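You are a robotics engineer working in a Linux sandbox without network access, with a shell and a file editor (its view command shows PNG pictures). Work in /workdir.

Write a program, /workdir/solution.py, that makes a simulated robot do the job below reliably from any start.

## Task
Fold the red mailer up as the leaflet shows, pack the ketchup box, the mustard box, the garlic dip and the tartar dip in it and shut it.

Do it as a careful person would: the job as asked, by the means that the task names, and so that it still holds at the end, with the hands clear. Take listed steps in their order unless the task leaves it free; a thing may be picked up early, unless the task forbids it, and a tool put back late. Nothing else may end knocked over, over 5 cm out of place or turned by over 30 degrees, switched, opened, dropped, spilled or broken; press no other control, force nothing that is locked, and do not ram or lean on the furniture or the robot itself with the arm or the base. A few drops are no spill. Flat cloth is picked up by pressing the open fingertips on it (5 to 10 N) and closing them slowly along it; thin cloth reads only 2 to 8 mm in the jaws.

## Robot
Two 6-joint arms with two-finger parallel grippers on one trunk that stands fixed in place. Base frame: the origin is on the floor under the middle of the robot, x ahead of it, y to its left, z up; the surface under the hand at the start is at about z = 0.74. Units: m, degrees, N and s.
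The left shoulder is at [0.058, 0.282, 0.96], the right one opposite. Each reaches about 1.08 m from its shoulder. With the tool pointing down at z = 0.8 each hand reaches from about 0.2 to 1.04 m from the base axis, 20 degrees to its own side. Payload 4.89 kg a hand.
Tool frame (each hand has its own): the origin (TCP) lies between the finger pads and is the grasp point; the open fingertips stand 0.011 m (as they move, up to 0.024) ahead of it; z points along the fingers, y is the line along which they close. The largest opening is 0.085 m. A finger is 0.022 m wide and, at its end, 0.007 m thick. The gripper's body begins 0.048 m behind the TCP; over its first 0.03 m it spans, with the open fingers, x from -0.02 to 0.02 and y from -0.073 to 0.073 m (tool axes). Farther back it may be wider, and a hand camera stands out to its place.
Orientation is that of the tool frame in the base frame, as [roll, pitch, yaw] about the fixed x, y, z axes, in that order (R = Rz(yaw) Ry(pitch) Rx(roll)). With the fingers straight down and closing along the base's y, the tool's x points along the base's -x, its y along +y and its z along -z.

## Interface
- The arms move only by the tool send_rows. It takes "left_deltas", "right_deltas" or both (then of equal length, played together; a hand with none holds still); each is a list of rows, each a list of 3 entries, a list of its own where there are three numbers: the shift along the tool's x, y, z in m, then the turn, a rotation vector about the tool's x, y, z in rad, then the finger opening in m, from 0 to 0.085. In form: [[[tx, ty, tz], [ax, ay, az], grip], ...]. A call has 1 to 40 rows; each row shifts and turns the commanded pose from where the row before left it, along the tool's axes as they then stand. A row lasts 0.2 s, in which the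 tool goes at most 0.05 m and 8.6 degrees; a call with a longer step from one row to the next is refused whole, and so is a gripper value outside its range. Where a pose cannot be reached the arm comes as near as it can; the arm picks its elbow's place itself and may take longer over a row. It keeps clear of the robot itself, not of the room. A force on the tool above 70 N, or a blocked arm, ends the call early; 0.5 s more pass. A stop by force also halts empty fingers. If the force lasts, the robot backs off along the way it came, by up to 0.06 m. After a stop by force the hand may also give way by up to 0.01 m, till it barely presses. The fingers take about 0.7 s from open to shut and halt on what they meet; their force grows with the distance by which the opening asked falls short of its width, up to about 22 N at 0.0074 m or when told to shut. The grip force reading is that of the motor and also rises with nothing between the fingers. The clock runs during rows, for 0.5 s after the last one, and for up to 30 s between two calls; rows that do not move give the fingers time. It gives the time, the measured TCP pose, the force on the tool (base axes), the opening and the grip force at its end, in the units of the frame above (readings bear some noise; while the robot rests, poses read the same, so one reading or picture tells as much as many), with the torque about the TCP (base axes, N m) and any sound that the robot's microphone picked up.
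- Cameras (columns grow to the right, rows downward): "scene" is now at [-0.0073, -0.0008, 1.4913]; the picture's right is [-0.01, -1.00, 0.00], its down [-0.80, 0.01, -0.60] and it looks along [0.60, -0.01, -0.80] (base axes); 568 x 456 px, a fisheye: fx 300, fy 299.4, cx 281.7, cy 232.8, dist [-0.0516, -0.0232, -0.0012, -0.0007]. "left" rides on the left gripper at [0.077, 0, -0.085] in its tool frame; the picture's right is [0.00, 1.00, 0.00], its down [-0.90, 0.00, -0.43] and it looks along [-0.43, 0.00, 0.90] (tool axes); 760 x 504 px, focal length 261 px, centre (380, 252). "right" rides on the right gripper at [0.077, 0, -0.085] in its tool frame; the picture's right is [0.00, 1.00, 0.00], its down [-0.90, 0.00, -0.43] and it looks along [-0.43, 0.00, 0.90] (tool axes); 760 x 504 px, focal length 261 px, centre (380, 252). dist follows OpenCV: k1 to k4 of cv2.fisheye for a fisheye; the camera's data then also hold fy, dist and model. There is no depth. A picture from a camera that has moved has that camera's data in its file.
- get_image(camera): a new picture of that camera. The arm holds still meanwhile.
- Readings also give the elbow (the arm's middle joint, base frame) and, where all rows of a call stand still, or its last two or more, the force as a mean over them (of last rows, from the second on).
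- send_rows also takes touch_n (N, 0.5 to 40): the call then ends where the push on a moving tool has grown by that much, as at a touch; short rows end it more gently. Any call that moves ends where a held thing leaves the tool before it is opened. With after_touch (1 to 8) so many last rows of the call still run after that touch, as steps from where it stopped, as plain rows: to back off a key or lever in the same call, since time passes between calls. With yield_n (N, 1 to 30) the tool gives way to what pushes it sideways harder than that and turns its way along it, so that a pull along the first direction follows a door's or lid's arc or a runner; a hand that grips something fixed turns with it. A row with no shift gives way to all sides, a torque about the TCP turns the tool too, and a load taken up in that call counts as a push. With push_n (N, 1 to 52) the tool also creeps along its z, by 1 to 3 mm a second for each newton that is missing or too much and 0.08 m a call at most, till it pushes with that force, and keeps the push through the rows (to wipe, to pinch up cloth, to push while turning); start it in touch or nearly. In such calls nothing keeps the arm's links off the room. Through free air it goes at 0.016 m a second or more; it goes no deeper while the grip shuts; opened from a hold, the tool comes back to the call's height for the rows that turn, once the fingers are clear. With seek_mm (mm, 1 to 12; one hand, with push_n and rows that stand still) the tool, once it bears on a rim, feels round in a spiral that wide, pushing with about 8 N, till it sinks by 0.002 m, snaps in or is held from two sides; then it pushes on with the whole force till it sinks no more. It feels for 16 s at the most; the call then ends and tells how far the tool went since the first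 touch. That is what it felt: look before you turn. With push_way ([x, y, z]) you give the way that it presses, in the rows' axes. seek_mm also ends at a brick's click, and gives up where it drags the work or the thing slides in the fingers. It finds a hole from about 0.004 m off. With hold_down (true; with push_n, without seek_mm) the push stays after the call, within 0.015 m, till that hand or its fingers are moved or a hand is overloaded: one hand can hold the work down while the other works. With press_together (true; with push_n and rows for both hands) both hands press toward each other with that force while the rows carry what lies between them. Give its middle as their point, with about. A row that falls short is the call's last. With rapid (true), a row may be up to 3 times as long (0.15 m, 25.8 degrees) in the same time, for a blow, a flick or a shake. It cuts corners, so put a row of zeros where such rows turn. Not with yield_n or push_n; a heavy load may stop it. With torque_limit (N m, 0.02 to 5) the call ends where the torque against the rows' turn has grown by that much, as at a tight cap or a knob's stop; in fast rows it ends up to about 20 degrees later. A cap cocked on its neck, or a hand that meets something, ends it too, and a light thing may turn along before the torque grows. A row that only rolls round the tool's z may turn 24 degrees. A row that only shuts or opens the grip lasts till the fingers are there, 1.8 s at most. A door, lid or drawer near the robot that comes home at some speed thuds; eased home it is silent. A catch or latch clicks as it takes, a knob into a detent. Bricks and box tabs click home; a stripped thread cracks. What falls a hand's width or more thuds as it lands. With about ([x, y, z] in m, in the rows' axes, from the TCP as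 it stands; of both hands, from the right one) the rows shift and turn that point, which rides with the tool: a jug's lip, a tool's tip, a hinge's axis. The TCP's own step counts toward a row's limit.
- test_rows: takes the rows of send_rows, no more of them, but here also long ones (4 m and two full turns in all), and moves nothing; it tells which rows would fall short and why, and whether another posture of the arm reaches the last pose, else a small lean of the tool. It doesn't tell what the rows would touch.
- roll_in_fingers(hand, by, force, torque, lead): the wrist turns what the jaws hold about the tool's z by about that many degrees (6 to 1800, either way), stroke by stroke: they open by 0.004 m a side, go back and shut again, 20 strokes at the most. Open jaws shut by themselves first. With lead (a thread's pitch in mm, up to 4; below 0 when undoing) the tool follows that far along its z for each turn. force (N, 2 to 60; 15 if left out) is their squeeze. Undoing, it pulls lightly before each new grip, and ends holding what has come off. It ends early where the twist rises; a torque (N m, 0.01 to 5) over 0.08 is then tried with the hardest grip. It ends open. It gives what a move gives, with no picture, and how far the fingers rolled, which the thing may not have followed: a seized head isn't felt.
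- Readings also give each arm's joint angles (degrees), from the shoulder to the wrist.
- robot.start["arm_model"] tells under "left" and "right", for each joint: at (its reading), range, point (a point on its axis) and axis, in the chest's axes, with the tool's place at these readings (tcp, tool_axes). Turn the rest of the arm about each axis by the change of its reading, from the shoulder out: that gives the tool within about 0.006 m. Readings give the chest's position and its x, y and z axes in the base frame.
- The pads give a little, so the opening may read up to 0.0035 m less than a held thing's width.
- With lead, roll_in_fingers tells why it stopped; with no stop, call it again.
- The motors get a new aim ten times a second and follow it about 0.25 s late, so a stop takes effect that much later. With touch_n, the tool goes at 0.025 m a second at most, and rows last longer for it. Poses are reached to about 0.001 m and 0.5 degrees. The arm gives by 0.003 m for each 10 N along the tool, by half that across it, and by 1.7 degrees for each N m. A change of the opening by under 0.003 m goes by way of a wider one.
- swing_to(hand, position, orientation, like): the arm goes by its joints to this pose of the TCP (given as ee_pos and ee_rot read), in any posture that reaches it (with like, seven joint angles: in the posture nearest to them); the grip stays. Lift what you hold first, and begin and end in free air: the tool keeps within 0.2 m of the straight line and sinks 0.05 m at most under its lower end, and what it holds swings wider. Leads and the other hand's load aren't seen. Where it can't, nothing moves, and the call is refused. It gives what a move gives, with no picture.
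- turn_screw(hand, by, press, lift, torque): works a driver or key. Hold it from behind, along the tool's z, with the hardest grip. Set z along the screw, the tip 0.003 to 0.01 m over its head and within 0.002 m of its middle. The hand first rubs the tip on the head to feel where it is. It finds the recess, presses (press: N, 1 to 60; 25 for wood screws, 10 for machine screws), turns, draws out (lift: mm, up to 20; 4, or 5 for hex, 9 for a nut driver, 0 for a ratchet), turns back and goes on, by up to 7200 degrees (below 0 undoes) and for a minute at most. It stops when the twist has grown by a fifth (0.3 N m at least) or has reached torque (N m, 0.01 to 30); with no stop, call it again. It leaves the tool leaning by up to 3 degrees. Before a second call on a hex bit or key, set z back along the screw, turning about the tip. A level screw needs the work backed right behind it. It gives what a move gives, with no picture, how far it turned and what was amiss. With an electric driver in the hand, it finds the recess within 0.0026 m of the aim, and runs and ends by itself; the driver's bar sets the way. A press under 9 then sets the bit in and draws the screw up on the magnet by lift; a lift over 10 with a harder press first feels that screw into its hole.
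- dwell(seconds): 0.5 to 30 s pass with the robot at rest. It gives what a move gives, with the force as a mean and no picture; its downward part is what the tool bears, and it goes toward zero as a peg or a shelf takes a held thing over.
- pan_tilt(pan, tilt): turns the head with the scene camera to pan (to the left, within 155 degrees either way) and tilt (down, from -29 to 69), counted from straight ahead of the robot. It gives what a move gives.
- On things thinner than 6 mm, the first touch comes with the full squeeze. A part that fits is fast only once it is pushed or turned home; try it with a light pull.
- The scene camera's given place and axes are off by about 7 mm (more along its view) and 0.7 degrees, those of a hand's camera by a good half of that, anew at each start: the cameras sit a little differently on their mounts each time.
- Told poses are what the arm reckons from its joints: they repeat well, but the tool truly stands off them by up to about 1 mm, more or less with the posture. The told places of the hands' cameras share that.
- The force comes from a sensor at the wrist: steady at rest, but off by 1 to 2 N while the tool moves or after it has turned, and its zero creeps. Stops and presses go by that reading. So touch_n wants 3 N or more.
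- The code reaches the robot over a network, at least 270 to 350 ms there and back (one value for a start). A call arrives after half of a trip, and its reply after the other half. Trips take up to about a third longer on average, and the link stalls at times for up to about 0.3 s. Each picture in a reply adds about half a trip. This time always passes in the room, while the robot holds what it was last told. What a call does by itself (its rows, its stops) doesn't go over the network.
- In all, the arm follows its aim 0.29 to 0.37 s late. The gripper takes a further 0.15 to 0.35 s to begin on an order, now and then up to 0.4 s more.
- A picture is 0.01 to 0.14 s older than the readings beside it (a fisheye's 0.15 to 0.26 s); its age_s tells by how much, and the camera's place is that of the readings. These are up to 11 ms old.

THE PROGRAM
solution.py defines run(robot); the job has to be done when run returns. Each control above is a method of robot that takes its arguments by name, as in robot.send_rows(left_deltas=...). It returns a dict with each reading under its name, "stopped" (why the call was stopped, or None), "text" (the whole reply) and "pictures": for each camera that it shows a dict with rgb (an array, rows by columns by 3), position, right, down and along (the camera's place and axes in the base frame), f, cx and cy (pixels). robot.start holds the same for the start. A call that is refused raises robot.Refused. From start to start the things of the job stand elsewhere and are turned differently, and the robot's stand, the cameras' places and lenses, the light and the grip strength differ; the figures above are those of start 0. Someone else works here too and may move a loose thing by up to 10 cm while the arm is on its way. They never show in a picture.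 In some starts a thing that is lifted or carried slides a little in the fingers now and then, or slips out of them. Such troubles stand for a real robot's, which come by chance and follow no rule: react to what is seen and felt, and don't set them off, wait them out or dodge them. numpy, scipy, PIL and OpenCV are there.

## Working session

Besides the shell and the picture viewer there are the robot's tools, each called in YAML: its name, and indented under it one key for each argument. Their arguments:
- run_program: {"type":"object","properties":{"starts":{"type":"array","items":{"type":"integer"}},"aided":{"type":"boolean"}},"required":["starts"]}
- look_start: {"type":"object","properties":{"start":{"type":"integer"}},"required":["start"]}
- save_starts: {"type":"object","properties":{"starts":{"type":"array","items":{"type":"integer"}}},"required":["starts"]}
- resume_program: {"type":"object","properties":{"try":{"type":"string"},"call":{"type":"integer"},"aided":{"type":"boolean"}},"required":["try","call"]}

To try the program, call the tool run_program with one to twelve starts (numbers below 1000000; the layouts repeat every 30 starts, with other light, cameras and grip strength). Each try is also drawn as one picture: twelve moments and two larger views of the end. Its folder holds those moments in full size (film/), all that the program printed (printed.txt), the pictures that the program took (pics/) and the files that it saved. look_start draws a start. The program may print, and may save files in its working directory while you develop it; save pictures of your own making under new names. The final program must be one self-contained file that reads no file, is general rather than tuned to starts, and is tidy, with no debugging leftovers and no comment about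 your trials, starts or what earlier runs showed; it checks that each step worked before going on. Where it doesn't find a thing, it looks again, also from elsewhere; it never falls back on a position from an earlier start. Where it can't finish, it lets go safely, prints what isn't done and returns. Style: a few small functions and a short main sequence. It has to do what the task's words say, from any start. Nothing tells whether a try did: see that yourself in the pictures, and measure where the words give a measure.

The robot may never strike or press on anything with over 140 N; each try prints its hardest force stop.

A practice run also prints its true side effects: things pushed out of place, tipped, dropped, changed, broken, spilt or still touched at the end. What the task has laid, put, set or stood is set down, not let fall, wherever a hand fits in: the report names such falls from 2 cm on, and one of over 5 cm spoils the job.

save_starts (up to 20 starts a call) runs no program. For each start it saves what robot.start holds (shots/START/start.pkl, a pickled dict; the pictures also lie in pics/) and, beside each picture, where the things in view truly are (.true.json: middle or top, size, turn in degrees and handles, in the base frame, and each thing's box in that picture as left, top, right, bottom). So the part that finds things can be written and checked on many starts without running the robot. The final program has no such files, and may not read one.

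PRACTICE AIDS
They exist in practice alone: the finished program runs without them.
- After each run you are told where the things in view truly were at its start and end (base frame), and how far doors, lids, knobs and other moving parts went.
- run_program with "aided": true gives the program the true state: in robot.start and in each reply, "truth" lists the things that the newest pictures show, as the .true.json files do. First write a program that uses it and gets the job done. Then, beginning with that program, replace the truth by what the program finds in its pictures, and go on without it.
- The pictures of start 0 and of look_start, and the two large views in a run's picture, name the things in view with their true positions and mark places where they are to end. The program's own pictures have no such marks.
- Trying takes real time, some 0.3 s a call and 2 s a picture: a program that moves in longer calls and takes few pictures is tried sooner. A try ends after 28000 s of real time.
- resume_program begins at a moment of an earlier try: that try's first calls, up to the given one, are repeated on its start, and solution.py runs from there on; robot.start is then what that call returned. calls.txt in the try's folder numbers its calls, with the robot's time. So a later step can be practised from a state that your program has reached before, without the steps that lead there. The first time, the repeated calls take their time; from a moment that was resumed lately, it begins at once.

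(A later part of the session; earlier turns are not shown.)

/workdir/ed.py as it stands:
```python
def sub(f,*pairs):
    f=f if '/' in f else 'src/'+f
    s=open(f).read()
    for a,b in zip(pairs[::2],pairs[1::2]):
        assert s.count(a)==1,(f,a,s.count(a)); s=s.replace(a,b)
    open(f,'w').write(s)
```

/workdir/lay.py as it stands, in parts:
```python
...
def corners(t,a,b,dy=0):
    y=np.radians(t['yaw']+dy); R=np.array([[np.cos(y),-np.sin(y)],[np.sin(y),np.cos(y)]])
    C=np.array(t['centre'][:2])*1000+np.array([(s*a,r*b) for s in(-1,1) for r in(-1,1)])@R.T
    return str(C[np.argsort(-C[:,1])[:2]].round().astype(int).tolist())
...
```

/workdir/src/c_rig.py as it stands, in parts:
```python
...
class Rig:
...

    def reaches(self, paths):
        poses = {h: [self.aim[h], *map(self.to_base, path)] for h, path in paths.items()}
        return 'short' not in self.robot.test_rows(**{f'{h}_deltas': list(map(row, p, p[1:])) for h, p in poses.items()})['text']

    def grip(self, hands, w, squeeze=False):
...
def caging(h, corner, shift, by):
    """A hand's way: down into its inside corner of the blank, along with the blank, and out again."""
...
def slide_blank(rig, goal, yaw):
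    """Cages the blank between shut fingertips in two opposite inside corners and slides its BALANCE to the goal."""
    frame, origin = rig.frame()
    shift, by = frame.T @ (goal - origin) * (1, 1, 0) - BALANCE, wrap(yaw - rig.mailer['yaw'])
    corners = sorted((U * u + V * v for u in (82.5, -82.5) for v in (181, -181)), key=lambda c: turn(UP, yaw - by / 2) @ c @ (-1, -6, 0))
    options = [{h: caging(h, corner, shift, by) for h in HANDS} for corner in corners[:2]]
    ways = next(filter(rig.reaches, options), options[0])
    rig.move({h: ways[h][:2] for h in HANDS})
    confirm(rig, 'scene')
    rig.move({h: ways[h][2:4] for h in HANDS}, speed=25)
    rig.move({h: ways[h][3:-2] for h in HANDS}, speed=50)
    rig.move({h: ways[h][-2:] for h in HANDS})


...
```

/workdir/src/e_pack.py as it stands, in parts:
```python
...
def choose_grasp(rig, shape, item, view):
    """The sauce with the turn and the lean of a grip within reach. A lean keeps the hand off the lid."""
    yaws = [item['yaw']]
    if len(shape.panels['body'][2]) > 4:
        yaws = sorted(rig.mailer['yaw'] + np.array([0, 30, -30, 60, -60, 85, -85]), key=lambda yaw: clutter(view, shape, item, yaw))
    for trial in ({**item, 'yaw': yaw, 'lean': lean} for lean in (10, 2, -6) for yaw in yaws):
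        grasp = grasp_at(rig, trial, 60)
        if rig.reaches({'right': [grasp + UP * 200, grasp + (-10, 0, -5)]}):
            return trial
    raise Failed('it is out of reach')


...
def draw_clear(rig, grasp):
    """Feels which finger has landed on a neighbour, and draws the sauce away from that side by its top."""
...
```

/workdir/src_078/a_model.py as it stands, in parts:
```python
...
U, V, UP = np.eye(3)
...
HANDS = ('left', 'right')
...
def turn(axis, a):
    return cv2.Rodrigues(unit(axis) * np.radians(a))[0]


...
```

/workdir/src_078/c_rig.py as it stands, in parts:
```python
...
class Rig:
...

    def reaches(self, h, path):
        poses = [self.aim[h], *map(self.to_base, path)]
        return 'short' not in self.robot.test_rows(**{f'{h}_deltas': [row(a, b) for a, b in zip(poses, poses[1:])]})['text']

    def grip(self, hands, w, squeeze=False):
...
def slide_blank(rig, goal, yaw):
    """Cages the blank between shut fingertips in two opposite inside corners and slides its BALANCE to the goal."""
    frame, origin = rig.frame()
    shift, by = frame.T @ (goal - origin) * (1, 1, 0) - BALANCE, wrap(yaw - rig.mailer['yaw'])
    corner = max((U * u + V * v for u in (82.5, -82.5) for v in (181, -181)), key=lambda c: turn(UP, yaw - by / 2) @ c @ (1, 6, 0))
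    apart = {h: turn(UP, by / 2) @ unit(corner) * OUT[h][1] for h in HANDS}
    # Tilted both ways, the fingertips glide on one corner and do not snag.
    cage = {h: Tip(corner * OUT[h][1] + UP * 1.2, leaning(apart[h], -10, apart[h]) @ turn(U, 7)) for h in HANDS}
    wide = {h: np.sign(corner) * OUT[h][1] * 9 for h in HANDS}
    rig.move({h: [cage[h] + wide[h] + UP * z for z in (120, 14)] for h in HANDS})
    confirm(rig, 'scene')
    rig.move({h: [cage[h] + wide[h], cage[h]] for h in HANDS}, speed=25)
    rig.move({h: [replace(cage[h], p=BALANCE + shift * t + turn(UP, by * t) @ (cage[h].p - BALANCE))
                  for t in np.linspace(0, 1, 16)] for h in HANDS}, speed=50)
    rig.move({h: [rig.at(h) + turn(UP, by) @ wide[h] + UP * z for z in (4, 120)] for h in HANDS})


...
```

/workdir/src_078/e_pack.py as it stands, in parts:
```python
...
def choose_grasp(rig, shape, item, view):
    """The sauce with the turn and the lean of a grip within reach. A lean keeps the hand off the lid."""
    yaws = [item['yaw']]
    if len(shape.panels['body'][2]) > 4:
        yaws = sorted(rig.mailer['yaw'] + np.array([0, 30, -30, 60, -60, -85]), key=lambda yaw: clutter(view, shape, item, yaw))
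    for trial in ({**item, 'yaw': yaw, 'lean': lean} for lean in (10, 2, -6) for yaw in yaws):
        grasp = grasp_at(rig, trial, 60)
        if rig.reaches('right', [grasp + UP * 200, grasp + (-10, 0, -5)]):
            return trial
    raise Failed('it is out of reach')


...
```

run_program:
  starts: [0]
  aided: true

```text
start 0: the program ran to its end; ended at 141 s after 491 calls; force stops 0; side effects: none; picture: runs/083_start0/film.png
truly, at the start (base frame, m): red mailer middle [0.433, 0.233, 0.741], turned -66.0 degrees; ketchup box middle [0.551, -0.333, 0.758], turned -118.0 degrees; red mailer inside top [0.436, 0.235, 0.743], turned -66.0 degrees; mustard box middle [0.481, -0.285, 0.758], turned -118.0 degrees; garlic dip middle [0.616, -0.214, 0.758], turned 152.0 degrees; tartar dip middle [0.541, -0.175, 0.758], turned 152.0 degrees; red mailer tuck flap middle [0.704, 0.351, 0.741], turned to -0.0 degrees (shut 90.0, open 0.0); red mailer lid middle [0.616, 0.313, 0.741], turned to 0.0 degrees (shut 90.0, open 0.0); red mailer right lid wing middle [0.666, 0.201, 0.741], turned to 0.0 degrees (shut 90.0, open 0.0); red mailer back wall middle [0.525, 0.273, 0.741], turned to -0.0 degrees (shut 90.0, open 0.0); red mailer right back ear middle [0.578, 0.149, 0.741], turned to 0.0 degrees (shut 90.0, open 0.0); red mailer left lid wing middle [0.568, 0.426, 0.741], turned to 0.0 degrees (shut 90.0, open 0.0); red mailer left back ear middle [0.47, 0.397, 0.741], turned to 0.0 degrees (shut 90.0, open 0.0); sampler tray middle [0.546, -0.257, 0.748], turned 152.0 degrees; red mailer right outer wall middle [0.49, 0.102, 0.741], turned to 0.0 degrees (shut 90.0, open 0.0); red mailer right wall top middle [0.505, 0.067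, 0.741], turned to 0.0 degrees (shut 90.0, open 0.0)
truly, at the end (base frame, m): red mailer middle [0.433, 0.233, 0.741], turned -66.0 degrees; ketchup box middle [0.551, -0.333, 0.758], turned -118.0 degrees; red mailer inside top [0.436, 0.235, 0.743], turned -66.0 degrees; mustard box middle [0.481, -0.285, 0.758], turned -118.0 degrees; garlic dip middle [0.616, -0.214, 0.758], turned 152.0 degrees; tartar dip middle [0.541, -0.175, 0.758], turned 152.0 degrees; red mailer left back ear middle [0.47, 0.397, 0.741], turned to 0.0 degrees (shut 90.0, open 0.0); red mailer back wall middle [0.525, 0.273, 0.741], turned to -0.0 degrees (shut 90.0, open 0.0); red mailer left outer wall middle [0.375, 0.364, 0.741], turned to 0.0 degrees (shut 90.0, open 0.0); red mailer left lid wing middle [0.568, 0.426, 0.741], turned to 0.0 degrees (shut 90.0, open 0.0); sampler tray middle [0.546, -0.257, 0.748], turned 152.0 degrees; red mailer lid middle [0.616, 0.313, 0.741], turned to 0.0 degrees (shut 90.0, open 0.0); red mailer left wall top middle [0.36, 0.399, 0.741], turned to 0.0 degrees (shut 90.0, open 0.0); red mailer right inner wall middle [0.52, 0.033, 0.741], turned to 0.0 degrees (shut 90.0, open 0.0); red mailer left inner wall middle [0.346, 0.433, 0.741], turned to 0.0 degrees (shut 90.0, open 0.0); red mailer left front ear middle [0.287, 0.317, 0.741], turned to -0.0 degrees (shut 90.0, open 0.0)
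truly, parts that move: red mailer tuck flap turns from 90 (shut) to 0 (open) degrees: -0 at the start, -0 to -0 on the way, -0 at the end; red mailer lid turns from 90 (shut) to 0 (open) degrees: 0 at the start, 0 to 0 on the way, 0 at the end; red mailer right lid wing turns from 90 (shut) to 0 (open) degrees: 0 at the start, 0 to 0 on the way, 0 at the end; red mailer back wall turns from 90 (shut) to 0 (open) degrees: -0 at the start, -0 to -0 on the way, -0 at the end; red mailer right back ear turns from 90 (shut) to 0 (open) degrees: 0 at the start, 0 to 0 on the way, 0 at the end; red mailer left lid wing turns from 90 (shut) to 0 (open) degrees: 0 at the start, 0 to 0 on the way, 0 at the end; red mailer left back ear turns from 90 (shut) to 0 (open) degrees: 0 at the start, 0 to 0 on the way, 0 at the end; red mailer right outer wall turns from 90 (shut) to 0 (open) degrees: 0 at the start, 0 to 0 on the way, 0 at the end
```

```bash
cd /workdir && grep -c '^[0-9]' runs/083_start0/log.txt; sed 's/hand out of reach//; s/(1 is at the shoulder)//; s/the arm would meet//g' runs/083_start0/log.txt | cut -c1-150 | head -70
```

```text
16
609 372 -170 ((540, 360), (500, 280))
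   slide (16) [-137, -131, 1] [127, 167, 1] right hand would fall short: row 9, 10, 11, 12, 13 (row 9: joint 3 at its end ; short by 0.005 m and 0.0 d
601 395 -150 ((540, 360), (500, 280))
   slide (17) [-117, -155, 1] [109, 173, 1] right hand would fall short: row 10, 11, 12, 13, 14 (row 10: joint 3 at its end ; short by 0.004 m and 0.0
   slide (17) [85, 255, 121] [-89, -129, 121] left hand would fall short: row 5 (row 5:  the other arm; short by 0.006 m and 2.0 degrees; another post
585 414 -130 ((540, 360), (500, 280))
   slide (16) [-83, -181, 1] [83, 181, 1] right hand would fall short: row 10, 11, 12, 13 (row 10: joint 3 at its end ; short by 0.055 m and 0.0 degre
564 426 -110 ((540, 360), (500, 280))
   slide (17) [92, 252, 121] [-115, -116, 121] left hand would fall short: row 5, 6 (row 5:  the other arm; short by 0.014 m and 6.0 degrees; another 
539 352 -170 ((470, 340), (470, 300))
   slide (16) [-82, -181, 1] [82, 181, 1] right hand would fall short: row 10, 11, 12, 13 (row 10: joint 3 at its end ; short by 0.016 m and 0.0 degre
531 375 -150 ((470, 340), (470, 300))
   slide (17) [87, 237, 121] [-87, -148, 121] left hand would fall short: row 5, 6 (row 5:  the other arm; short by 0.01 m and 4.0 degrees; another po
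515 394 -130 ((470, 340), (470, 300))
   slide (16) [-83, -181, 1] [83, 181, 1] right hand would fall short: row 10, 11, 12 (row 10: joint 3 at its end ; short by 0.011 m and 0.0 degrees; 
494 406 -110 ((470, 340), (470, 300))
   slide (17) [96, 224, 121] [-110, -144, 121] left hand would fall short: row 5 (row 5:  the other arm; short by 0.024 m and 12.0 degrees; another po
470 410 -90 ((470, 340), (470, 300))
   slide (16) [51, 238, 121] [-88, -160, 121] left hand would fall short: row 5, 6 (row 5:  the other arm; short by 0.009 m and 4.0 degrees; another p
729 312 -170 ((660, 300), (540, 280))
   slide (16) [-82, -181, 1] [83, 181, 1] right hand would fall short: row 10, 12 (row 10: joint 3 at its end ; short by 0.01 m and 0.0 degrees; anoth
   slide (16) [-153, -78, 1] [164, 162, 1] right hand would fall short: row 8, 9, 10, 11, 12, 13 (row 8: joint 3 at its end ; short by 0.012 m and 0.0
721 335 -150 ((660, 300), (540, 280))
   slide (17) [-146, -99, 1] [149, 168, 1] right hand would fall short: row 9, 10, 11, 12, 13, 14 (row 9: joint 3 at its end ; short by 0.004 m and 0.
   slide (17) [117, 263, 121] [-56, -121, 121] left hand would fall short: row 5 (row 5:  the other arm; short by 0.037 m and 12.0 degrees; another po
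705 354 -130 ((660, 300), (540, 280))
   slide (16) [-159, -61, 1] [172, 160, 1] right hand would fall short: row 8, 9, 10, 11, 12, 13 (row 8: joint 3 at its end ; short by 0.01 m and 0.0 
684 366 -110 ((660, 300), (540, 280))
   slide (17) [139, 268, 121] [-67, -100, 121] left hand would fall short: row 5, 6 (row 5:  the other arm; short by 0.068 m and 23.0 degrees; another
660 230 90 ((660, 300), (540, 280))
   slide (16) [-24, 139, 121] [115, -259, 121] right hand would fall short: row 5, 6 (row 5: joint 3 at its end ; short by 0.021 m and 5.0 degrees; an
684 234 110 ((660, 300), (540, 280))
   slide (19) [92, -190, 121] [-91, 190, 121] right hand would fall short: row 14 (row 14:  the other arm; short by 0.023 m and 0.0 degrees; another p
721 265 150 ((660, 300), (540, 280))
   slide (17) [-46, 130, 121] [128, -254, 121] right hand would fall short: row 5, 6, 7 (row 5: joint 3 at its end ; short by 0.048 m and 13.0 degrees
```

```bash
cd /workdir && PYTHONPATH=. python3 - <<'E'
from ed import sub
sub('c_rig.py','''    corners = sorted((U * u + V * v for u in (82.5, -82.5) for v in (181, -181)), key=lambda c: turn(UP, yaw - by / 2) @ c @ (-1, -6, 0))
    options = [{h: caging(h, corner, shift, by) for h in HANDS} for corner in corners[:2]]
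    ways = next(filter(rig.reaches, options), options[0])
''','''    corner = max((U * u + V * v for u in (82.5, -82.5) for v in (181, -181)), key=lambda c: turn(UP, yaw - by / 2) @ c @ (1, 6, 0))
    ways = {h: caging(h, corner, shift, by) for h in HANDS}
''','''    def reaches(self, paths):
        poses = {h: [self.aim[h], *map(self.to_base, path)] for h, path in paths.items()}
        return 'short' not in self.robot.test_rows(**{f'{h}_deltas': list(map(row, p, p[1:])) for h, p in poses.items()})['text']
''','''    def reaches(self, h, path):
        poses = [self.aim[h], *map(self.to_base, path)]
        return 'short' not in self.robot.test_rows(**{f'{h}_deltas': list(map(row, poses, poses[1:]))})['text']
''')
sub('e_pack.py',"rig.reaches({'right': [grasp + UP * 200, grasp + (-10, 0, -5)]})","rig.reaches('right', [grasp + UP * 200, grasp + (-10, 0, -5)])")
E
./mk.sh dev/dbg.py dev/t1.py
```

```text
06:33:04
```

run_program:
  starts: [58,64,57,59,65,68,70,73,74,76]
  aided: true

```text
start 58: the program ran to its end; ended at 820 s after 390 calls; force stops 1, the hardest at 70 N; side effects: none; picture: runs/084_start58/film.png
truly, at the start (base frame, m): red mailer middle [0.57, 0.299, 0.741], turned 27.0 degrees; ketchup box middle [0.58, -0.271, 0.758], turned -106.0 degrees; red mailer inside top [0.568, 0.303, 0.743], turned 27.0 degrees; mustard box middle [0.501, -0.239, 0.758], turned -106.0 degrees; garlic dip middle [0.619, -0.142, 0.758], turned 164.0 degrees; tartar dip middle [0.538, -0.119, 0.758], turned 164.0 degrees; mailer leaflet middle [0.847, -0.058, 0.873], turned -100.0 degrees; sampler tray middle [0.559, -0.198, 0.748], turned 164.0 degrees; red mailer right front ear middle [0.735, 0.273, 0.741], turned to -0.0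 degrees (shut 90.0, open 0.0); red mailer front wall middle [0.616, 0.21, 0.741], turned to 0.0 degrees (shut 90.0, open 0.0); red mailer right outer wall middle [0.696, 0.365, 0.741], turned to 0.0 degrees (shut 90.0, open 0.0); red mailer right wall top middle [0.73, 0.383, 0.741], turned to 0.0 degrees (shut 90.0, open 0.0); red mailer right inner wall middle [0.763, 0.4, 0.741], turned to 0.0 degrees (shut 90.0, open 0.0); red mailer right back ear middle [0.643, 0.45, 0.741], turned to 0.0 degrees (shut 90.0, open 0.0); red mailer back wall middle [0.523, 0.389, 0.741], turned to -0.0 degrees (shut 90.0, open 0.0); red mailer left front ear middle [0.496, 0.149, 0.741], turned to -0.0 degrees (shut 90.0, open 0.0)
truly, at the end (base frame, m): red mailer middle [0.607, 0.28, 0.741], turned -91.0 degrees; red mailer left wall top middle [0.609, 0.385, 0.811], turned to 85.3 degrees (shut 90.0, open 0.0); red mailer right wall top middle [0.604, 0.175, 0.811], turned to 85.3 degrees (shut 90.0, open 0.0); red mailer left front ear middle [0.57, 0.386, 0.777], turned to 89.5 degrees (shut 90.0, open 0.0); red mailer right front ear middle [0.564, 0.176, 0.777], turned to 89.5 degrees (shut 90.0, open 0.0); red mailer left outer wall middle [0.609, 0.388, 0.776], turned to 89.6 degrees (shut 90.0, open 0.0); red mailer left lid wing middle [0.617, 0.377, 0.783], turned to 89.0 degrees (shut 90.0, open 0.0); red mailer left inner wall middle [0.609, 0.381, 0.777], turned to 94.2 degrees (shut 90.0, open 0.0); red mailer right outer wall middle [0.604, 0.171, 0.776], turned to 89.6 degrees (shut 90.0, open 0.0); red mailer right lid wing middle [0.612, 0.182, 0.783], turned to 89.1 degrees (shut 90.0, open 0.0); red mailer right inner wall middle [0.604, 0.178, 0.777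], turned to 94.0 degrees (shut 90.0, open 0.0); red mailer lid middle [0.615, 0.28, 0.809], turned to 96.8 degrees (shut 90.0, open 0.0); red mailer tuck flap middle [0.547, 0.281, 0.776], turned to 82.0 degrees (shut 90.0, open 0.0); red mailer front wall middle [0.537, 0.282, 0.776], turned to 84.5 degrees (shut 90.0, open 0.0); red mailer back wall middle [0.676, 0.278, 0.776], turned to 84.5 degrees (shut 90.0, open 0.0); mailer leaflet middle [0.847, -0.058, 0.873], turned -100.0 degrees
truly, parts that move: red mailer right front ear turns from 90 (shut) to 0 (open) degrees: -0 at the start, -7.2 to 160.7 on the way, 89.5 at the end; red mailer front wall turns from 90 (shut) to 0 (open) degrees: 0 at the start, 0 to 137.5 on the way, 84.5 at the end; red mailer right outer wall turns from 90 (shut) to 0 (open) degrees: 0 at the start, 0 to 92.1 on the way, 89.6 at the end; red mailer right wall top turns from 90 (shut) to 0 (open) degrees: 0 at the start, -2 to 86.3 on the way, 85.3 at the end; red mailer right inner wall turns from 90 (shut) to 0 (open) degrees: 0 at the start, -0.1 to 110.5 on the way, 94 at the end; red mailer right back ear turns from 90 (shut) to 0 (open) degrees: 0 at the start, -32.3 to 153.6 on the way, 89.6 at the end; red mailer back wall turns from 90 (shut) to 0 (open) degrees: -0 at the start, -0 to 149.5 on the way, 84.5 at the end; red mailer left front ear turns from 90 (shut) to 0 (open) degrees: -0 at the start, -7.2 to 160 on the way, 89.5 at the end
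The mailer is folded, packed and shut.

start 64: the program ran to its end; ended at 785 s after 373 calls; force stops 0; side effects: none; picture: runs/084_start64/film.png
truly, at the start (base frame, m): red mailer middle [0.42, 0.186, 0.741], turned -114.0 degrees; ketchup box middle [0.316, -0.241, 0.758], turned 121.0 degrees; red mailer inside top [0.424, 0.184, 0.743], turned -114.0 degrees; mustard box middle [0.394, -0.205, 0.758], turned 121.0 degrees; garlic dip middle [0.385, -0.357, 0.758], turned 31.0 degrees; tartar dip middle [0.456, -0.313, 0.758], turned 31.0 degrees; red mailer tuck flap middle [0.692, 0.066, 0.741], turned to -0.0 degrees (shut 90.0, open 0.0); red mailer lid middle [0.604, 0.105, 0.741], turned to 0.0 degrees (shut 90.0, open 0.0); red mailer right lid wing middle [0.555, -0.008, 0.741], turned to 0.0 degrees (shut 90.0, open 0.0); mailer leaflet middle [0.764, -0.241, 0.873], turned -91.0 degrees; red mailer left lid wing middle [0.654, 0.217, 0.741], turned to 0.0 degrees (shut 90.0, open 0.0); red mailer back wall middle [0.513, 0.145, 0.741], turned to -0.0 degrees (shut 90.0, open 0.0); red mailer right back ear middle [0.457, 0.022, 0.741], turned to 0.0 degrees (shut 90.0, open 0.0); teal t-shirt middle [0.412, -0.619, 0.784], its own corners (two of the hem, then the upper outer ends) [[0.423, -0.688, 0.741], [0.419, -0.478, 0.749], [0.473, -0.565, 0.741], [0.462, -0.604, 0.741]], the middle of its top edge [0.484, -0.549, 0.741], 14% lying open; red mailer left back ear middle [0.566, 0.269, 0.741], turned to 0.0 degrees (shut 90.0, open 0.0); red mailer right outer wall middle [0.363, 0.055, 0.741], turned to 0.0 degrees (shut 90.0, open 0.0)
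truly, at the end (base frame, m): red mailer middle [0.609, 0.224, 0.741], turned -92.0 degrees; red mailer right wall top middle [0.606, 0.118, 0.811], turned to 87.9 degrees (shut 90.0, open 0.0); red mailer left wall top middle [0.612, 0.329, 0.811], turned to 88.5 degrees (shut 90.0, open 0.0); red mailer right front ear middle [0.568, 0.12, 0.777], turned to 89.6 degrees (shut 90.0, open 0.0); red mailer left front ear middle [0.574, 0.33, 0.777], turned to 89.6 degrees (shut 90.0, open 0.0); red mailer right lid wing middle [0.613, 0.126, 0.784], turned to 89.1 degrees (shut 90.0, open 0.0); red mailer left lid wing middle [0.619, 0.321, 0.784], turned to 89.1 degrees (shut 90.0, open 0.0); red mailer right outer wall middle [0.606, 0.115, 0.776], turned to 89.6 degrees (shut 90.0, open 0.0); red mailer left outer wall middle [0.612, 0.332, 0.776], turned to 89.6 degrees (shut 90.0, open 0.0); red mailer right inner wall middle [0.606, 0.122, 0.777], turned to 91.5 degrees (shut 90.0, open 0.0); red mailer left inner wall middle [0.612, 0.325, 0.777], turned to 90.9 degrees (shut 90.0, open 0.0); red mailer lid middle [0.617, 0.223, 0.81], turned to 95.5 degrees (shut 90.0, open 0.0); red mailer tuck flap middle [0.549, 0.225, 0.779], turned to 83.2 degrees (shut 90.0, open 0.0); red mailer front wall middle [0.54, 0.226, 0.776], turned to 86.4 degrees (shut 90.0, open 0.0); red mailer back wall middle [0.679, 0.222, 0.776], turned to 84.7 degrees (shut 90.0, open 0.0); mailer leaflet middle [0.764, -0.241, 0.873], turned -91.0 degrees
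truly, parts that move: red mailer tuck flap turns from 90 (shut) to 0 (open) degrees: -0 at the start, -0 to 98.3 on the way, 83.2 at the end; red mailer lid turns from 90 (shut) to 0 (open) degrees: 0 at the start, -37.7 to 95.5 on the way, 95.5 at the end; red mailer right lid wing turns from 90 (shut) to 0 (open) degrees: 0 at the start, 0 to 92.3 on the way, 89.1 at the end; red mailer left lid wing turns from 90 (shut) to 0 (open) degrees: 0 at the start, -0.8 to 91.8 on the way, 89.1 at the end; red mailer back wall turns from 90 (shut) to 0 (open) degrees: -0 at the start, -0 to 149.4 on the way, 84.7 at the end; red mailer right back ear turns from 90 (shut) to 0 (open) degrees: 0 at the start, -25.7 to 156.9 on the way, 89.6 at the end; red mailer left back ear turns from 90 (shut) to 0 (open) degrees: 0 at the start, -32.1 to 164.1 on the way, 89.6 at the end; red mailer right outer wall turns from 90 (shut) to 0 (open) degrees: 0 at the start, -0.1 to 90.4 on the way, 89.6 at the end
The mailer is folded, packed and shut.

start 57: the program ran to its end; ended at 782 s after 388 calls; force stops 0; side effects: none; picture: runs/084_start57/film.png
truly, at the start (base frame, m): red mailer middle [0.41, 0.321, 0.741], turned -79.0 degrees; ketchup box middle [0.331, -0.276, 0.758], turned 180.0 degrees; red mailer inside top [0.414, 0.322, 0.743], turned -79.0 degrees; mustard box middle [0.341, -0.191, 0.758], turned 180.0 degrees; garlic dip middle [0.466, -0.278, 0.758], turned 90.0 degrees; tartar dip middle [0.466, -0.194, 0.758], turned 90.0 degrees; mailer leaflet middle [0.753, -0.146, 0.873], turned -73.0 degrees; sampler tray middle [0.396, -0.236, 0.748], turned 90.0 degrees; red mailer right lid wing middle [0.631, 0.237, 0.741],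 turned to 0.0 degrees (shut 90.0, open 0.0); red mailer right back ear middle [0.533, 0.207, 0.741], turned to 0.0 degrees (shut 90.0, open 0.0); red mailer lid middle [0.607, 0.358, 0.741], turned to 0.0 degrees (shut 90.0, open 0.0); red mailer back wall middle [0.509, 0.339, 0.741], turned to -0.0 degrees (shut 90.0, open 0.0); red mailer tuck flap middle [0.701, 0.375, 0.741], turned to -0.0 degrees (shut 90.0, open 0.0); red mailer right outer wall middle [0.436, 0.18, 0.741], turned to 0.0 degrees (shut 90.0, open 0.0); red mailer right wall top middle [0.443, 0.143, 0.741], turned to 0.0 degrees (shut 90.0, open 0.0); red mailer right inner wall middle [0.45, 0.107, 0.741], turned to 0.0 degrees (shut 90.0, open 0.0)
truly, at the end (base frame, m): red mailer middle [0.613, 0.243, 0.741], turned -93.0 degrees; red mailer right wall top middle [0.607, 0.138, 0.811], turned to 88.2 degrees (shut 90.0, open 0.0); red mailer left wall top middle [0.618, 0.348, 0.811], turned to 86.3 degrees (shut 90.0, open 0.0); red mailer right front ear middle [0.568, 0.14, 0.777], turned to 89.5 degrees (shut 90.0, open 0.0); red mailer left front ear middle [0.578, 0.35, 0.777], turned to 89.5 degrees (shut 90.0, open 0.0); red mailer right outer wall middle [0.607, 0.134, 0.776], turned to 89.6 degrees (shut 90.0, open 0.0); red mailer right lid wing middle [0.615, 0.145, 0.783], turned to 89.1 degrees (shut 90.0, open 0.0); red mailer left lid wing middle [0.625, 0.34, 0.783], turned to 89.1 degrees (shut 90.0, open 0.0); red mailer left outer wall middle [0.618, 0.351, 0.776], turned to 89.6 degrees (shut 90.0, open 0.0); red mailer right inner wall middle [0.608, 0.142, 0.777], turned to 91.2 degrees (shut 90.0, open 0.0); red mailer left inner wall middle [0.618, 0.344,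 0.777], turned to 93.1 degrees (shut 90.0, open 0.0); red mailer lid middle [0.621, 0.242, 0.809], turned to 96.3 degrees (shut 90.0, open 0.0); red mailer tuck flap middle [0.553, 0.246, 0.777], turned to 82.4 degrees (shut 90.0, open 0.0); red mailer front wall middle [0.543, 0.246, 0.776], turned to 84.7 degrees (shut 90.0, open 0.0); red mailer back wall middle [0.682, 0.239, 0.776], turned to 84.7 degrees (shut 90.0, open 0.0); mailer leaflet middle [0.753, -0.146, 0.873], turned -73.0 degrees
truly, parts that move: red mailer right lid wing turns from 90 (shut) to 0 (open) degrees: 0 at the start, -0.5 to 91.5 on the way, 89.1 at the end; red mailer right back ear turns from 90 (shut) to 0 (open) degrees: 0 at the start, -32.2 to 155.6 on the way, 89.6 at the end; red mailer lid turns from 90 (shut) to 0 (open) degrees: 0 at the start, -38 to 96.3 on the way, 96.3 at the end; red mailer back wall turns from 90 (shut) to 0 (open) degrees: -0 at the start, -0 to 149.5 on the way, 84.7 at the end; red mailer tuck flap turns from 90 (shut) to 0 (open) degrees: -0 at the start, -0 to 102.2 on the way, 82.4 at the end; red mailer right outer wall turns from 90 (shut) to 0 (open) degrees: 0 at the start, -0.1 to 90.4 on the way, 89.6 at the end; red mailer right wall top turns from 90 (shut) to 0 (open) degrees: 0 at the start, -2.5 to 89.6 on the way, 88.2 at the end; red mailer right inner wall turns from 90 (shut) to 0 (open) degrees: 0 at the start, 0 to 109.7 on the way, 91.2 at the end
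The mailer is folded, packed and shut.

start 59: the program ran to its end; ended at 798 s after 390 calls; force stops 1, the hardest at 70 N; side effects: none; picture: runs/084_start59/film.png
truly, at the start (base frame, m): red mailer middle [0.638, 0.273, 0.741], turned -57.0 degrees; ketchup box middle [0.486, -0.206, 0.758], turned -177.0 degrees; red mailer inside top [0.641, 0.275, 0.743], turned -57.0 degrees; mustard box middle [0.491, -0.121, 0.758], turned -177.0 degrees; garlic dip middle [0.621, -0.2, 0.758], turned 93.0 degrees; tartar dip middle [0.616, -0.116, 0.758], turned 93.0 degrees; red mailer back wall middle [0.723, 0.327, 0.741], turned to -0.0 degrees (shut 90.0, open 0.0); red mailer left outer wall middle [0.56, 0.393, 0.741], turned to 0.0 degrees (shut 90.0, open 0.0); red mailer left back ear middle [0.648, 0.44, 0.741], turned to 0.0 degrees (shut 90.0, open 0.0); red mailer left wall top middle [0.54, 0.425, 0.741], turned to 0.0 degrees (shut 90.0, open 0.0); red mailer front wall middle [0.553, 0.218, 0.741], turned to 0.0 degrees (shut 90.0, open 0.0); mailer leaflet middle [0.869, -0.147, 0.873], turned -95.0 degrees; red mailer left front ear middle [0.481, 0.332, 0.741], turned to -0.0 degrees (shut 90.0, open 0.0); red mailer left inner wall middle [0.52, 0.456, 0.741], turned to 0.0 degrees (shut 90.0, open 0.0); red mailer lid middle [0.806, 0.381, 0.741], turned to 0.0 degrees (shut 90.0, open 0.0); red mailer left lid wing middle [0.741, 0.485, 0.741], turned to 0.0 degrees (shut 90.0, open 0.0)
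truly, at the end (base frame, m): red mailer middle [0.61, 0.286, 0.741], turned -91.0 degrees; red mailer left wall top middle [0.612, 0.392, 0.811], turned to 85.8 degrees (shut 90.0, open 0.0); red mailer right wall top middle [0.607, 0.181, 0.811], turned to 87.3 degrees (shut 90.0, open 0.0); red mailer left front ear middle [0.572, 0.392, 0.777], turned to 89.5 degrees (shut 90.0, open 0.0); red mailer right front ear middle [0.568, 0.182, 0.777], turned to 89.5 degrees (shut 90.0, open 0.0); red mailer left outer wall middle [0.612, 0.395, 0.776], turned to 89.6 degrees (shut 90.0, open 0.0); red mailer left lid wing middle [0.619, 0.384, 0.783], turned to 89.1 degrees (shut 90.0, open 0.0); red mailer right outer wall middle [0.607, 0.178, 0.776], turned to 89.6 degrees (shut 90.0, open 0.0); red mailer right lid wing middle [0.615, 0.189, 0.783], turned to 89.1 degrees (shut 90.0, open 0.0); red mailer left inner wall middle [0.612, 0.388, 0.777], turned to 93.6 degrees (shut 90.0, open 0.0); red mailer right inner wall middle [0.607, 0.185, 0.777], turned to 92.1 degrees (shut 90.0, open 0.0); red mailer lid middle [0.618, 0.286, 0.809], turned to 96.6 degrees (shut 90.0, open 0.0); red mailer tuck flap middle [0.549, 0.288, 0.776], turned to 82.1 degrees (shut 90.0, open 0.0); red mailer front wall middle [0.54, 0.288, 0.776], turned to 84.6 degrees (shut 90.0, open 0.0); red mailer back wall middle [0.679, 0.285, 0.776], turned to 84.6 degrees (shut 90.0, open 0.0); sampler tray middle [0.548, -0.162, 0.748], turned 93.0 degrees
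truly, parts that move: red mailer back wall turns from 90 (shut) to 0 (open) degrees: -0 at the start, -0 to 149.3 on the way, 84.6 at the end; red mailer left outer wall turns from 90 (shut) to 0 (open) degrees: 0 at the start, 0 to 90 on the way, 89.6 at the end; red mailer left back ear turns from 90 (shut) to 0 (open) degrees: 0 at the start, -31.9 to 160.4 on the way, 89.6 at the end; red mailer left wall top turns from 90 (shut) to 0 (open) degrees: 0 at the start, -3 to 92.5 on the way, 85.8 at the end; red mailer front wall turns from 90 (shut) to 0 (open) degrees: 0 at the start, 0 to 138.4 on the way, 84.6 at the end; red mailer left front ear turns from 90 (shut) to 0 (open) degrees: -0 at the start, -9.6 to 159.7 on the way, 89.5 at the end; red mailer left inner wall turns from 90 (shut) to 0 (open) degrees: 0 at the start, -0.1 to 110.5 on the way, 93.6 at the end; red mailer lid turns from 90 (shut) to 0 (open) degrees: 0 at the start, -36.8 to 96.6 on the way, 96.6 at the end
The mailer is folded, packed and shut.

start 65: the program ran to its end; ended at 754 s after 367 calls; force stops 0; side effects: none; picture: runs/084_start65/film.png
truly, at the start (base frame, m): red mailer middle [0.429, 0.349, 0.741], turned -113.0 degrees; ketchup box middle [0.447, -0.158, 0.758], turned -54.0 degrees; red mailer inside top [0.433, 0.348, 0.743], turned -113.0 degrees; mustard box middle [0.372, -0.2, 0.758], turned -54.0 degrees; garlic dip middle [0.37, -0.047, 0.758], turned -144.0 degrees; tartar dip middle [0.302, -0.096, 0.758], turned -144.0 degrees; mailer leaflet middle [0.68, -0.11, 0.873], turned -95.0 degrees; red mailer back wall middle [0.522, 0.31, 0.741], turned to -0.0 degrees (shut 90.0, open 0.0); red mailer left back ear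 middle [0.574, 0.434, 0.741], turned to 0.0 degrees (shut 90.0, open 0.0); red mailer lid middle [0.614, 0.271, 0.741], turned to 0.0 degrees (shut 90.0, open 0.0); red mailer left lid wing middle [0.663, 0.383, 0.741], turned to 0.0 degrees (shut 90.0, open 0.0); red mailer left outer wall middle [0.485, 0.481, 0.741], turned to 0.0 degrees (shut 90.0, open 0.0); red mailer right back ear middle [0.468, 0.186, 0.741], turned to 0.0 degrees (shut 90.0, open 0.0); red mailer left wall top middle [0.5, 0.516, 0.741], turned to 0.0 degrees (shut 90.0, open 0.0); red mailer right lid wing middle [0.566, 0.157, 0.741], turned to 0.0 degrees (shut 90.0, open 0.0); red mailer tuck flap middle [0.702, 0.233, 0.741], turned to -0.0 degrees (shut 90.0, open 0.0)
truly, at the end (base frame, m): red mailer middle [0.606, 0.274, 0.741], turned -92.0 degrees; red mailer right wall top middle [0.603, 0.168, 0.811], turned to 88.8 degrees (shut 90.0, open 0.0); red mailer left wall top middle [0.61, 0.379, 0.811], turned to 88.9 degrees (shut 90.0, open 0.0); red mailer right front ear middle [0.564, 0.17, 0.777], turned to 89.5 degrees (shut 90.0, open 0.0); red mailer left front ear middle [0.571, 0.38, 0.777], turned to 89.5 degrees (shut 90.0, open 0.0); red mailer right outer wall middle [0.603, 0.165, 0.776], turned to 89.6 degrees (shut 90.0, open 0.0); red mailer right lid wing middle [0.61, 0.176, 0.783], turned to 89.1 degrees (shut 90.0, open 0.0); red mailer right inner wall middle [0.603, 0.172, 0.777], turned to 90.7 degrees (shut 90.0, open 0.0); red mailer left outer wall middle [0.61, 0.382, 0.776], turned to 89.6 degrees (shut 90.0, open 0.0); red mailer left lid wing middle [0.617, 0.371, 0.783], turned to 89.1 degrees (shut 90.0, open 0.0); red mailer left inner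 wall middle [0.61, 0.375, 0.777], turned to 90.5 degrees (shut 90.0, open 0.0); red mailer lid middle [0.614, 0.273, 0.809], turned to 96.4 degrees (shut 90.0, open 0.0); red mailer tuck flap middle [0.546, 0.276, 0.777], turned to 82.4 degrees (shut 90.0, open 0.0); red mailer front wall middle [0.537, 0.276, 0.776], turned to 85.5 degrees (shut 90.0, open 0.0); red mailer back wall middle [0.676, 0.271, 0.776], turned to 84.7 degrees (shut 90.0, open 0.0); mailer leaflet middle [0.715, -0.127, 0.873], turned -104.0 degrees
truly, parts that move: red mailer back wall turns from 90 (shut) to 0 (open) degrees: -0 at the start, -0 to 149.6 on the way, 84.7 at the end; red mailer left back ear turns from 90 (shut) to 0 (open) degrees: 0 at the start, -32.7 to 159.9 on the way, 89.6 at the end; red mailer lid turns from 90 (shut) to 0 (open) degrees: 0 at the start, -37.8 to 96.4 on the way, 96.4 at the end; red mailer left lid wing turns from 90 (shut) to 0 (open) degrees: 0 at the start, 0 to 93.6 on the way, 89.1 at the end; red mailer left outer wall turns from 90 (shut) to 0 (open) degrees: 0 at the start, 0 to 90.1 on the way, 89.6 at the end; red mailer right back ear turns from 90 (shut) to 0 (open) degrees: 0 at the start, -26 to 158 on the way, 89.5 at the end; red mailer left wall top turns from 90 (shut) to 0 (open) degrees: 0 at the start, -2.7 to 98.6 on the way, 88.9 at the end; red mailer right lid wing turns from 90 (shut) to 0 (open) degrees: 0 at the start, -0.2 to 91.7 on the way, 89.1 at the end
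The mailer is folded, packed and shut.

start 68: the program ran to its end; ended at 764 s after 366 calls; force stops 0; side effects: none; picture: runs/084_start68/film.png
truly, at the start (base frame, m): red mailer middle [0.441, 0.232, 0.741], turned -37.0 degrees; ketchup box middle [0.443, -0.248, 0.758], turned -174.0 degrees; red mailer inside top [0.444, 0.235, 0.743], turned -37.0 degrees; mustard box middle [0.444, -0.163, 0.758], turned -174.0 degrees; garlic dip middle [0.577, -0.236, 0.758], turned 96.0 degrees; tartar dip middle [0.568, -0.152, 0.758], turned 96.0 degrees; mailer leaflet middle [0.758, -0.199, 0.873], turned -91.0 degrees; sampler tray middle [0.503, -0.202, 0.748], turned 96.0 degrees; red mailer right back ear middle [0.609, 0.229, 0.741], turned to 0.0 degrees (shut 90.0, open 0.0); red mailer right outer wall middle [0.555, 0.145, 0.741], turned to 0.0 degrees (shut 90.0, open 0.0); red mailer right wall top middle [0.585, 0.122, 0.741], turned to 0.0 degrees (shut 90.0, open 0.0); red mailer back wall middle [0.502, 0.312, 0.741], turned to -0.0 degrees (shut 90.0, open 0.0); red mailer right lid wing middle [0.661, 0.318, 0.741], turned to 0.0 degrees (shut 90.0, open 0.0); red mailer right inner wall middle [0.615, 0.1, 0.741], turned to 0.0 degrees (shut 90.0, open 0.0); red mailer lid middle [0.562, 0.391, 0.741], turned to 0.0 degrees (shut 90.0, open 0.0); red mailer right front ear middle [0.488, 0.071, 0.741], turned to -0.0 degrees (shut 90.0, open 0.0)
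truly, at the end (base frame, m): red mailer middle [0.607, 0.225, 0.741], turned -92.0 degrees; ketchup box middle [0.603, 0.159, 0.753], turned 177.0 degrees; red mailer left wall top middle [0.611, 0.33, 0.811], turned to 86.6 degrees (shut 90.0, open 0.0); red mailer right wall top middle [0.603, 0.12, 0.811], turned to 87.7 degrees (shut 90.0, open 0.0); red mailer left front ear middle [0.571, 0.331, 0.777], turned to 89.5 degrees (shut 90.0, open 0.0); red mailer right front ear middle [0.564, 0.121, 0.777], turned to 89.5 degrees (shut 90.0, open 0.0); red mailer left lid wing middle [0.617, 0.322, 0.784], turned to 89.1 degrees (shut 90.0, open 0.0); red mailer right lid wing middle [0.61, 0.127, 0.784], turned to 89.1 degrees (shut 90.0, open 0.0); red mailer left outer wall middle [0.611, 0.333, 0.776], turned to 89.6 degrees (shut 90.0, open 0.0); red mailer right outer wall middle [0.603, 0.116, 0.776], turned to 89.6 degrees (shut 90.0, open 0.0); red mailer left inner wall middle [0.61, 0.326, 0.777], turned to 92.7 degrees (shut 90.0, open 0.0); red mailer right inner wall middle [0.603, 0.124, 0.777], turned to 91.7 degrees (shut 90.0, open 0.0); red mailer lid middle [0.615, 0.225, 0.81], turned to 95.6 degrees (shut 90.0, open 0.0); red mailer tuck flap middle [0.547, 0.227, 0.779], turned to 83.0 degrees (shut 90.0, open 0.0); red mailer front wall middle [0.537, 0.227, 0.776], turned to 85.0 degrees (shut 90.0, open 0.0); red mailer back wall middle [0.677, 0.222, 0.776], turned to 84.7 degrees (shut 90.0, open 0.0)
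truly, parts that move: red mailer right back ear turns from 90 (shut) to 0 (open) degrees: 0 at the start, -26.3 to 155.1 on the way, 89.5 at the end; red mailer right outer wall turns from 90 (shut) to 0 (open) degrees: 0 at the start, -0.1 to 90.4 on the way, 89.6 at the end; red mailer right wall top turns from 90 (shut) to 0 (open) degrees: 0 at the start, -2.4 to 88.9 on the way, 87.7 at the end; red mailer back wall turns from 90 (shut) to 0 (open) degrees: -0 at the start, -0 to 149.4 on the way, 84.7 at the end; red mailer right lid wing turns from 90 (shut) to 0 (open) degrees: 0 at the start, 0 to 91.5 on the way, 89.1 at the end; red mailer right inner wall turns from 90 (shut) to 0 (open) degrees: 0 at the start, 0 to 109.7 on the way, 91.7 at the end; red mailer lid turns from 90 (shut) to 0 (open) degrees: 0 at the start, -38.1 to 95.6 on the way, 95.6 at the end; red mailer right front ear turns from 90 (shut) to 0 (open) degrees: -0 at the start, -71.6 to 157.6 on the way, 89.5 at the end
The mailer is folded, packed and shut.

start 70: the program ran to its end; ended at 800 s after 370 calls; force stops 1, the hardest at 70 N; side effects: none; picture: runs/084_start70/film.png
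truly, at the start (base frame, m): red mailer middle [0.472, 0.34, 0.741], turned -54.0 degrees; ketchup box middle [0.598, -0.182, 0.758], turned -106.0 degrees; red mailer inside top [0.475, 0.342, 0.743], turned -54.0 degrees; mustard box middle [0.519, -0.149, 0.758], turned -106.0 degrees; garlic dip middle [0.637, -0.053, 0.758], turned 164.0 degrees; tartar dip middle [0.556, -0.03, 0.758], turned 164.0 degrees; sampler tray middle [0.577, -0.109, 0.748], turned 164.0 degrees; mailer leaflet middle [0.818, -0.023, 0.873], turned -89.0 degrees; red mailer back wall middle [0.554, 0.399, 0.741], turned to -0.0 degrees (shut 90.0, open 0.0); red mailer lid middle [0.634, 0.458, 0.741], turned to 0.0 degrees (shut 90.0, open 0.0); red mailer right lid wing middle [0.707, 0.359, 0.741], turned to 0.0 degrees (shut 90.0, open 0.0); red mailer left lid wing middle [0.563, 0.558, 0.741], turned to 0.0 degrees (shut 90.0, open 0.0); red mailer right back ear middle [0.632, 0.289, 0.741], turned to 0.0 degrees (shut 90.0, open 0.0); red mailer left back ear middle [0.473, 0.508, 0.741], turned to 0.0 degrees (shut 90.0, open 0.0); red mailer tuck flap middle [0.712, 0.514, 0.741], turned to -0.0 degrees (shut 90.0, open 0.0); red mailer right outer wall middle [0.556, 0.224, 0.741], turned to 0.0 degrees (shut 90.0, open 0.0)
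truly, at the end (base frame, m): red mailer middle [0.613, 0.329, 0.741], turned -93.0 degrees; red mailer right wall top middle [0.607, 0.224, 0.811], turned to 86.0 degrees (shut 90.0, open 0.0); red mailer left wall top middle [0.619, 0.434, 0.811], turned to 85.1 degrees (shut 90.0, open 0.0); red mailer right front ear middle [0.568, 0.226, 0.777], turned to 89.5 degrees (shut 90.0, open 0.0); red mailer left front ear middle [0.579, 0.436, 0.777], turned to 89.5 degrees (shut 90.0, open 0.0); red mailer right lid wing middle [0.615, 0.231, 0.783], turned to 89.1 degrees (shut 90.0, open 0.0); red mailer right outer wall middle [0.607, 0.221, 0.776], turned to 89.6 degrees (shut 90.0, open 0.0); red mailer left lid wing middle [0.625, 0.426, 0.783], turned to 89.1 degrees (shut 90.0, open 0.0); red mailer left outer wall middle [0.619, 0.437, 0.776], turned to 89.6 degrees (shut 90.0, open 0.0); red mailer right inner wall middle [0.608, 0.228, 0.777], turned to 93.4 degrees (shut 90.0, open 0.0); red mailer left inner wall middle [0.618, 0.43, 0.777], turned to 94.3 degrees (shut 90.0, open 0.0); red mailer lid middle [0.621, 0.329, 0.809], turned to 96.0 degrees (shut 90.0, open 0.0); red mailer tuck flap middle [0.553, 0.332, 0.778], turned to 82.6 degrees (shut 90.0, open 0.0); red mailer front wall middle [0.543, 0.333, 0.776], turned to 84.5 degrees (shut 90.0, open 0.0); red mailer back wall middle [0.683, 0.325, 0.776], turned to 84.6 degrees (shut 90.0, open 0.0); sampler tray middle [0.577, -0.109, 0.748], turned 164.0 degrees
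truly, parts that move: red mailer back wall turns from 90 (shut) to 0 (open) degrees: -0 at the start, -0 to 148.6 on the way, 84.6 at the end; red mailer lid turns from 90 (shut) to 0 (open) degrees: 0 at the start, -38.1 to 96 on the way, 96 at the end; red mailer right lid wing turns from 90 (shut) to 0 (open) degrees: 0 at the start, -0.3 to 91.9 on the way, 89.1 at the end; red mailer left lid wing turns from 90 (shut) to 0 (open) degrees: 0 at the start, 0 to 92.3 on the way, 89.1 at the end; red mailer right back ear turns from 90 (shut) to 0 (open) degrees: 0 at the start, -22.5 to 152.2 on the way, 89.6 at the end; red mailer left back ear turns from 90 (shut) to 0 (open) degrees: 0 at the start, -29.1 to 162.6 on the way, 89.6 at the end; red mailer tuck flap turns from 90 (shut) to 0 (open) degrees: -0 at the start, -0 to 100.9 on the way, 82.6 at the end; red mailer right outer wall turns from 90 (shut) to 0 (open) degrees: 0 at the start, 0 to 91.8 on the way, 89.6 at the end
The mailer is folded, packed and shut.

start 73: the program ran to its end; ended at 846 s after 388 calls; force stops 0; side effects: none; picture: runs/084_start73/film.png
truly, at the start (base frame, m): red mailer middle [0.501, 0.198, 0.741], turned 53.0 degrees; ketchup box middle [0.344, -0.303, 0.758], turned 170.0 degrees; red mailer inside top [0.498, 0.2, 0.743], turned 53.0 degrees; mustard box middle [0.369, -0.221, 0.758], turned 170.0 degrees; garlic dip middle [0.477, -0.329, 0.758], turned 80.0 degrees; tartar dip middle [0.492, -0.246, 0.758], turned 80.0 degrees; red mailer front wall middle [0.581, 0.137, 0.741], turned to 0.0 degrees (shut 90.0, open 0.0); mailer leaflet middle [0.727, -0.213, 0.873], turned -104.0 degrees; red mailer left front ear middle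 [0.498, 0.03, 0.741], turned to -0.0 degrees (shut 90.0, open 0.0); red mailer left outer wall middle [0.414, 0.084, 0.741], turned to 0.0 degrees (shut 90.0, open 0.0); red mailer left wall top middle [0.391, 0.054, 0.741], turned to 0.0 degrees (shut 90.0, open 0.0); red mailer right front ear middle [0.662, 0.245, 0.741], turned to -0.0 degrees (shut 90.0, open 0.0); red mailer left inner wall middle [0.369, 0.024, 0.741], turned to 0.0 degrees (shut 90.0, open 0.0); red mailer back wall middle [0.42, 0.259, 0.741], turned to -0.0 degrees (shut 90.0, open 0.0); red mailer right outer wall middle [0.588, 0.311, 0.741], turned to 0.0 degrees (shut 90.0, open 0.0); red mailer left back ear middle [0.34, 0.151, 0.741], turned to 0.0 degrees (shut 90.0, open 0.0)
truly, at the end (base frame, m): red mailer middle [0.612, 0.221, 0.741], turned -92.0 degrees; red mailer right wall top middle [0.608, 0.116, 0.811], turned to 87.7 degrees (shut 90.0, open 0.0); red mailer left wall top middle [0.616, 0.326, 0.811], turned to 86.6 degrees (shut 90.0, open 0.0); red mailer right front ear middle [0.568, 0.118, 0.777], turned to 89.5 degrees (shut 90.0, open 0.0); red mailer left front ear middle [0.577, 0.328, 0.777], turned to 89.5 degrees (shut 90.0, open 0.0); red mailer right outer wall middle [0.608, 0.113, 0.776], turned to 89.6 degrees (shut 90.0, open 0.0); red mailer right lid wing middle [0.615, 0.124, 0.783], turned to 89.1 degrees (shut 90.0, open 0.0); red mailer left outer wall middle [0.616, 0.33, 0.776], turned to 89.6 degrees (shut 90.0, open 0.0); red mailer left lid wing middle [0.623, 0.318, 0.783], turned to 89.1 degrees (shut 90.0, open 0.0); red mailer right inner wall middle [0.608, 0.12, 0.777], turned to 91.7 degrees (shut 90.0, open 0.0); red mailer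 left inner wall middle [0.616, 0.323, 0.777], turned to 92.8 degrees (shut 90.0, open 0.0); red mailer lid middle [0.62, 0.221, 0.809], turned to 96.5 degrees (shut 90.0, open 0.0); red mailer tuck flap middle [0.552, 0.224, 0.777], turned to 82.2 degrees (shut 90.0, open 0.0); red mailer front wall middle [0.542, 0.224, 0.776], turned to 84.6 degrees (shut 90.0, open 0.0); red mailer back wall middle [0.682, 0.218, 0.776], turned to 84.7 degrees (shut 90.0, open 0.0); mailer leaflet middle [0.727, -0.213, 0.873], turned -104.0 degrees
truly, parts that move: red mailer front wall turns from 90 (shut) to 0 (open) degrees: 0 at the start, 0 to 161.2 on the way, 84.6 at the end; red mailer left front ear turns from 90 (shut) to 0 (open) degrees: -0 at the start, -77 to 158.1 on the way, 89.5 at the end; red mailer left outer wall turns from 90 (shut) to 0 (open) degrees: 0 at the start, -0.1 to 90.2 on the way, 89.6 at the end; red mailer left wall top turns from 90 (shut) to 0 (open) degrees: 0 at the start, -2.6 to 92.9 on the way, 86.6 at the end; red mailer right front ear turns from 90 (shut) to 0 (open) degrees: -0 at the start, -72 to 159 on the way, 89.5 at the end; red mailer left inner wall turns from 90 (shut) to 0 (open) degrees: 0 at the start, 0 to 110.4 on the way, 92.8 at the end; red mailer back wall turns from 90 (shut) to 0 (open) degrees: -0 at the start, -0 to 148.9 on the way, 84.7 at the end; red mailer right outer wall turns from 90 (shut) to 0 (open) degrees: 0 at the start, -0.1 to 90.4 on the way, 89.6 at the end
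The mailer is folded, packed and shut.

start 74: the program ran to its end; ended at 788 s after 363 calls; force stops 0; side effects: none; picture: runs/084_start74/film.png
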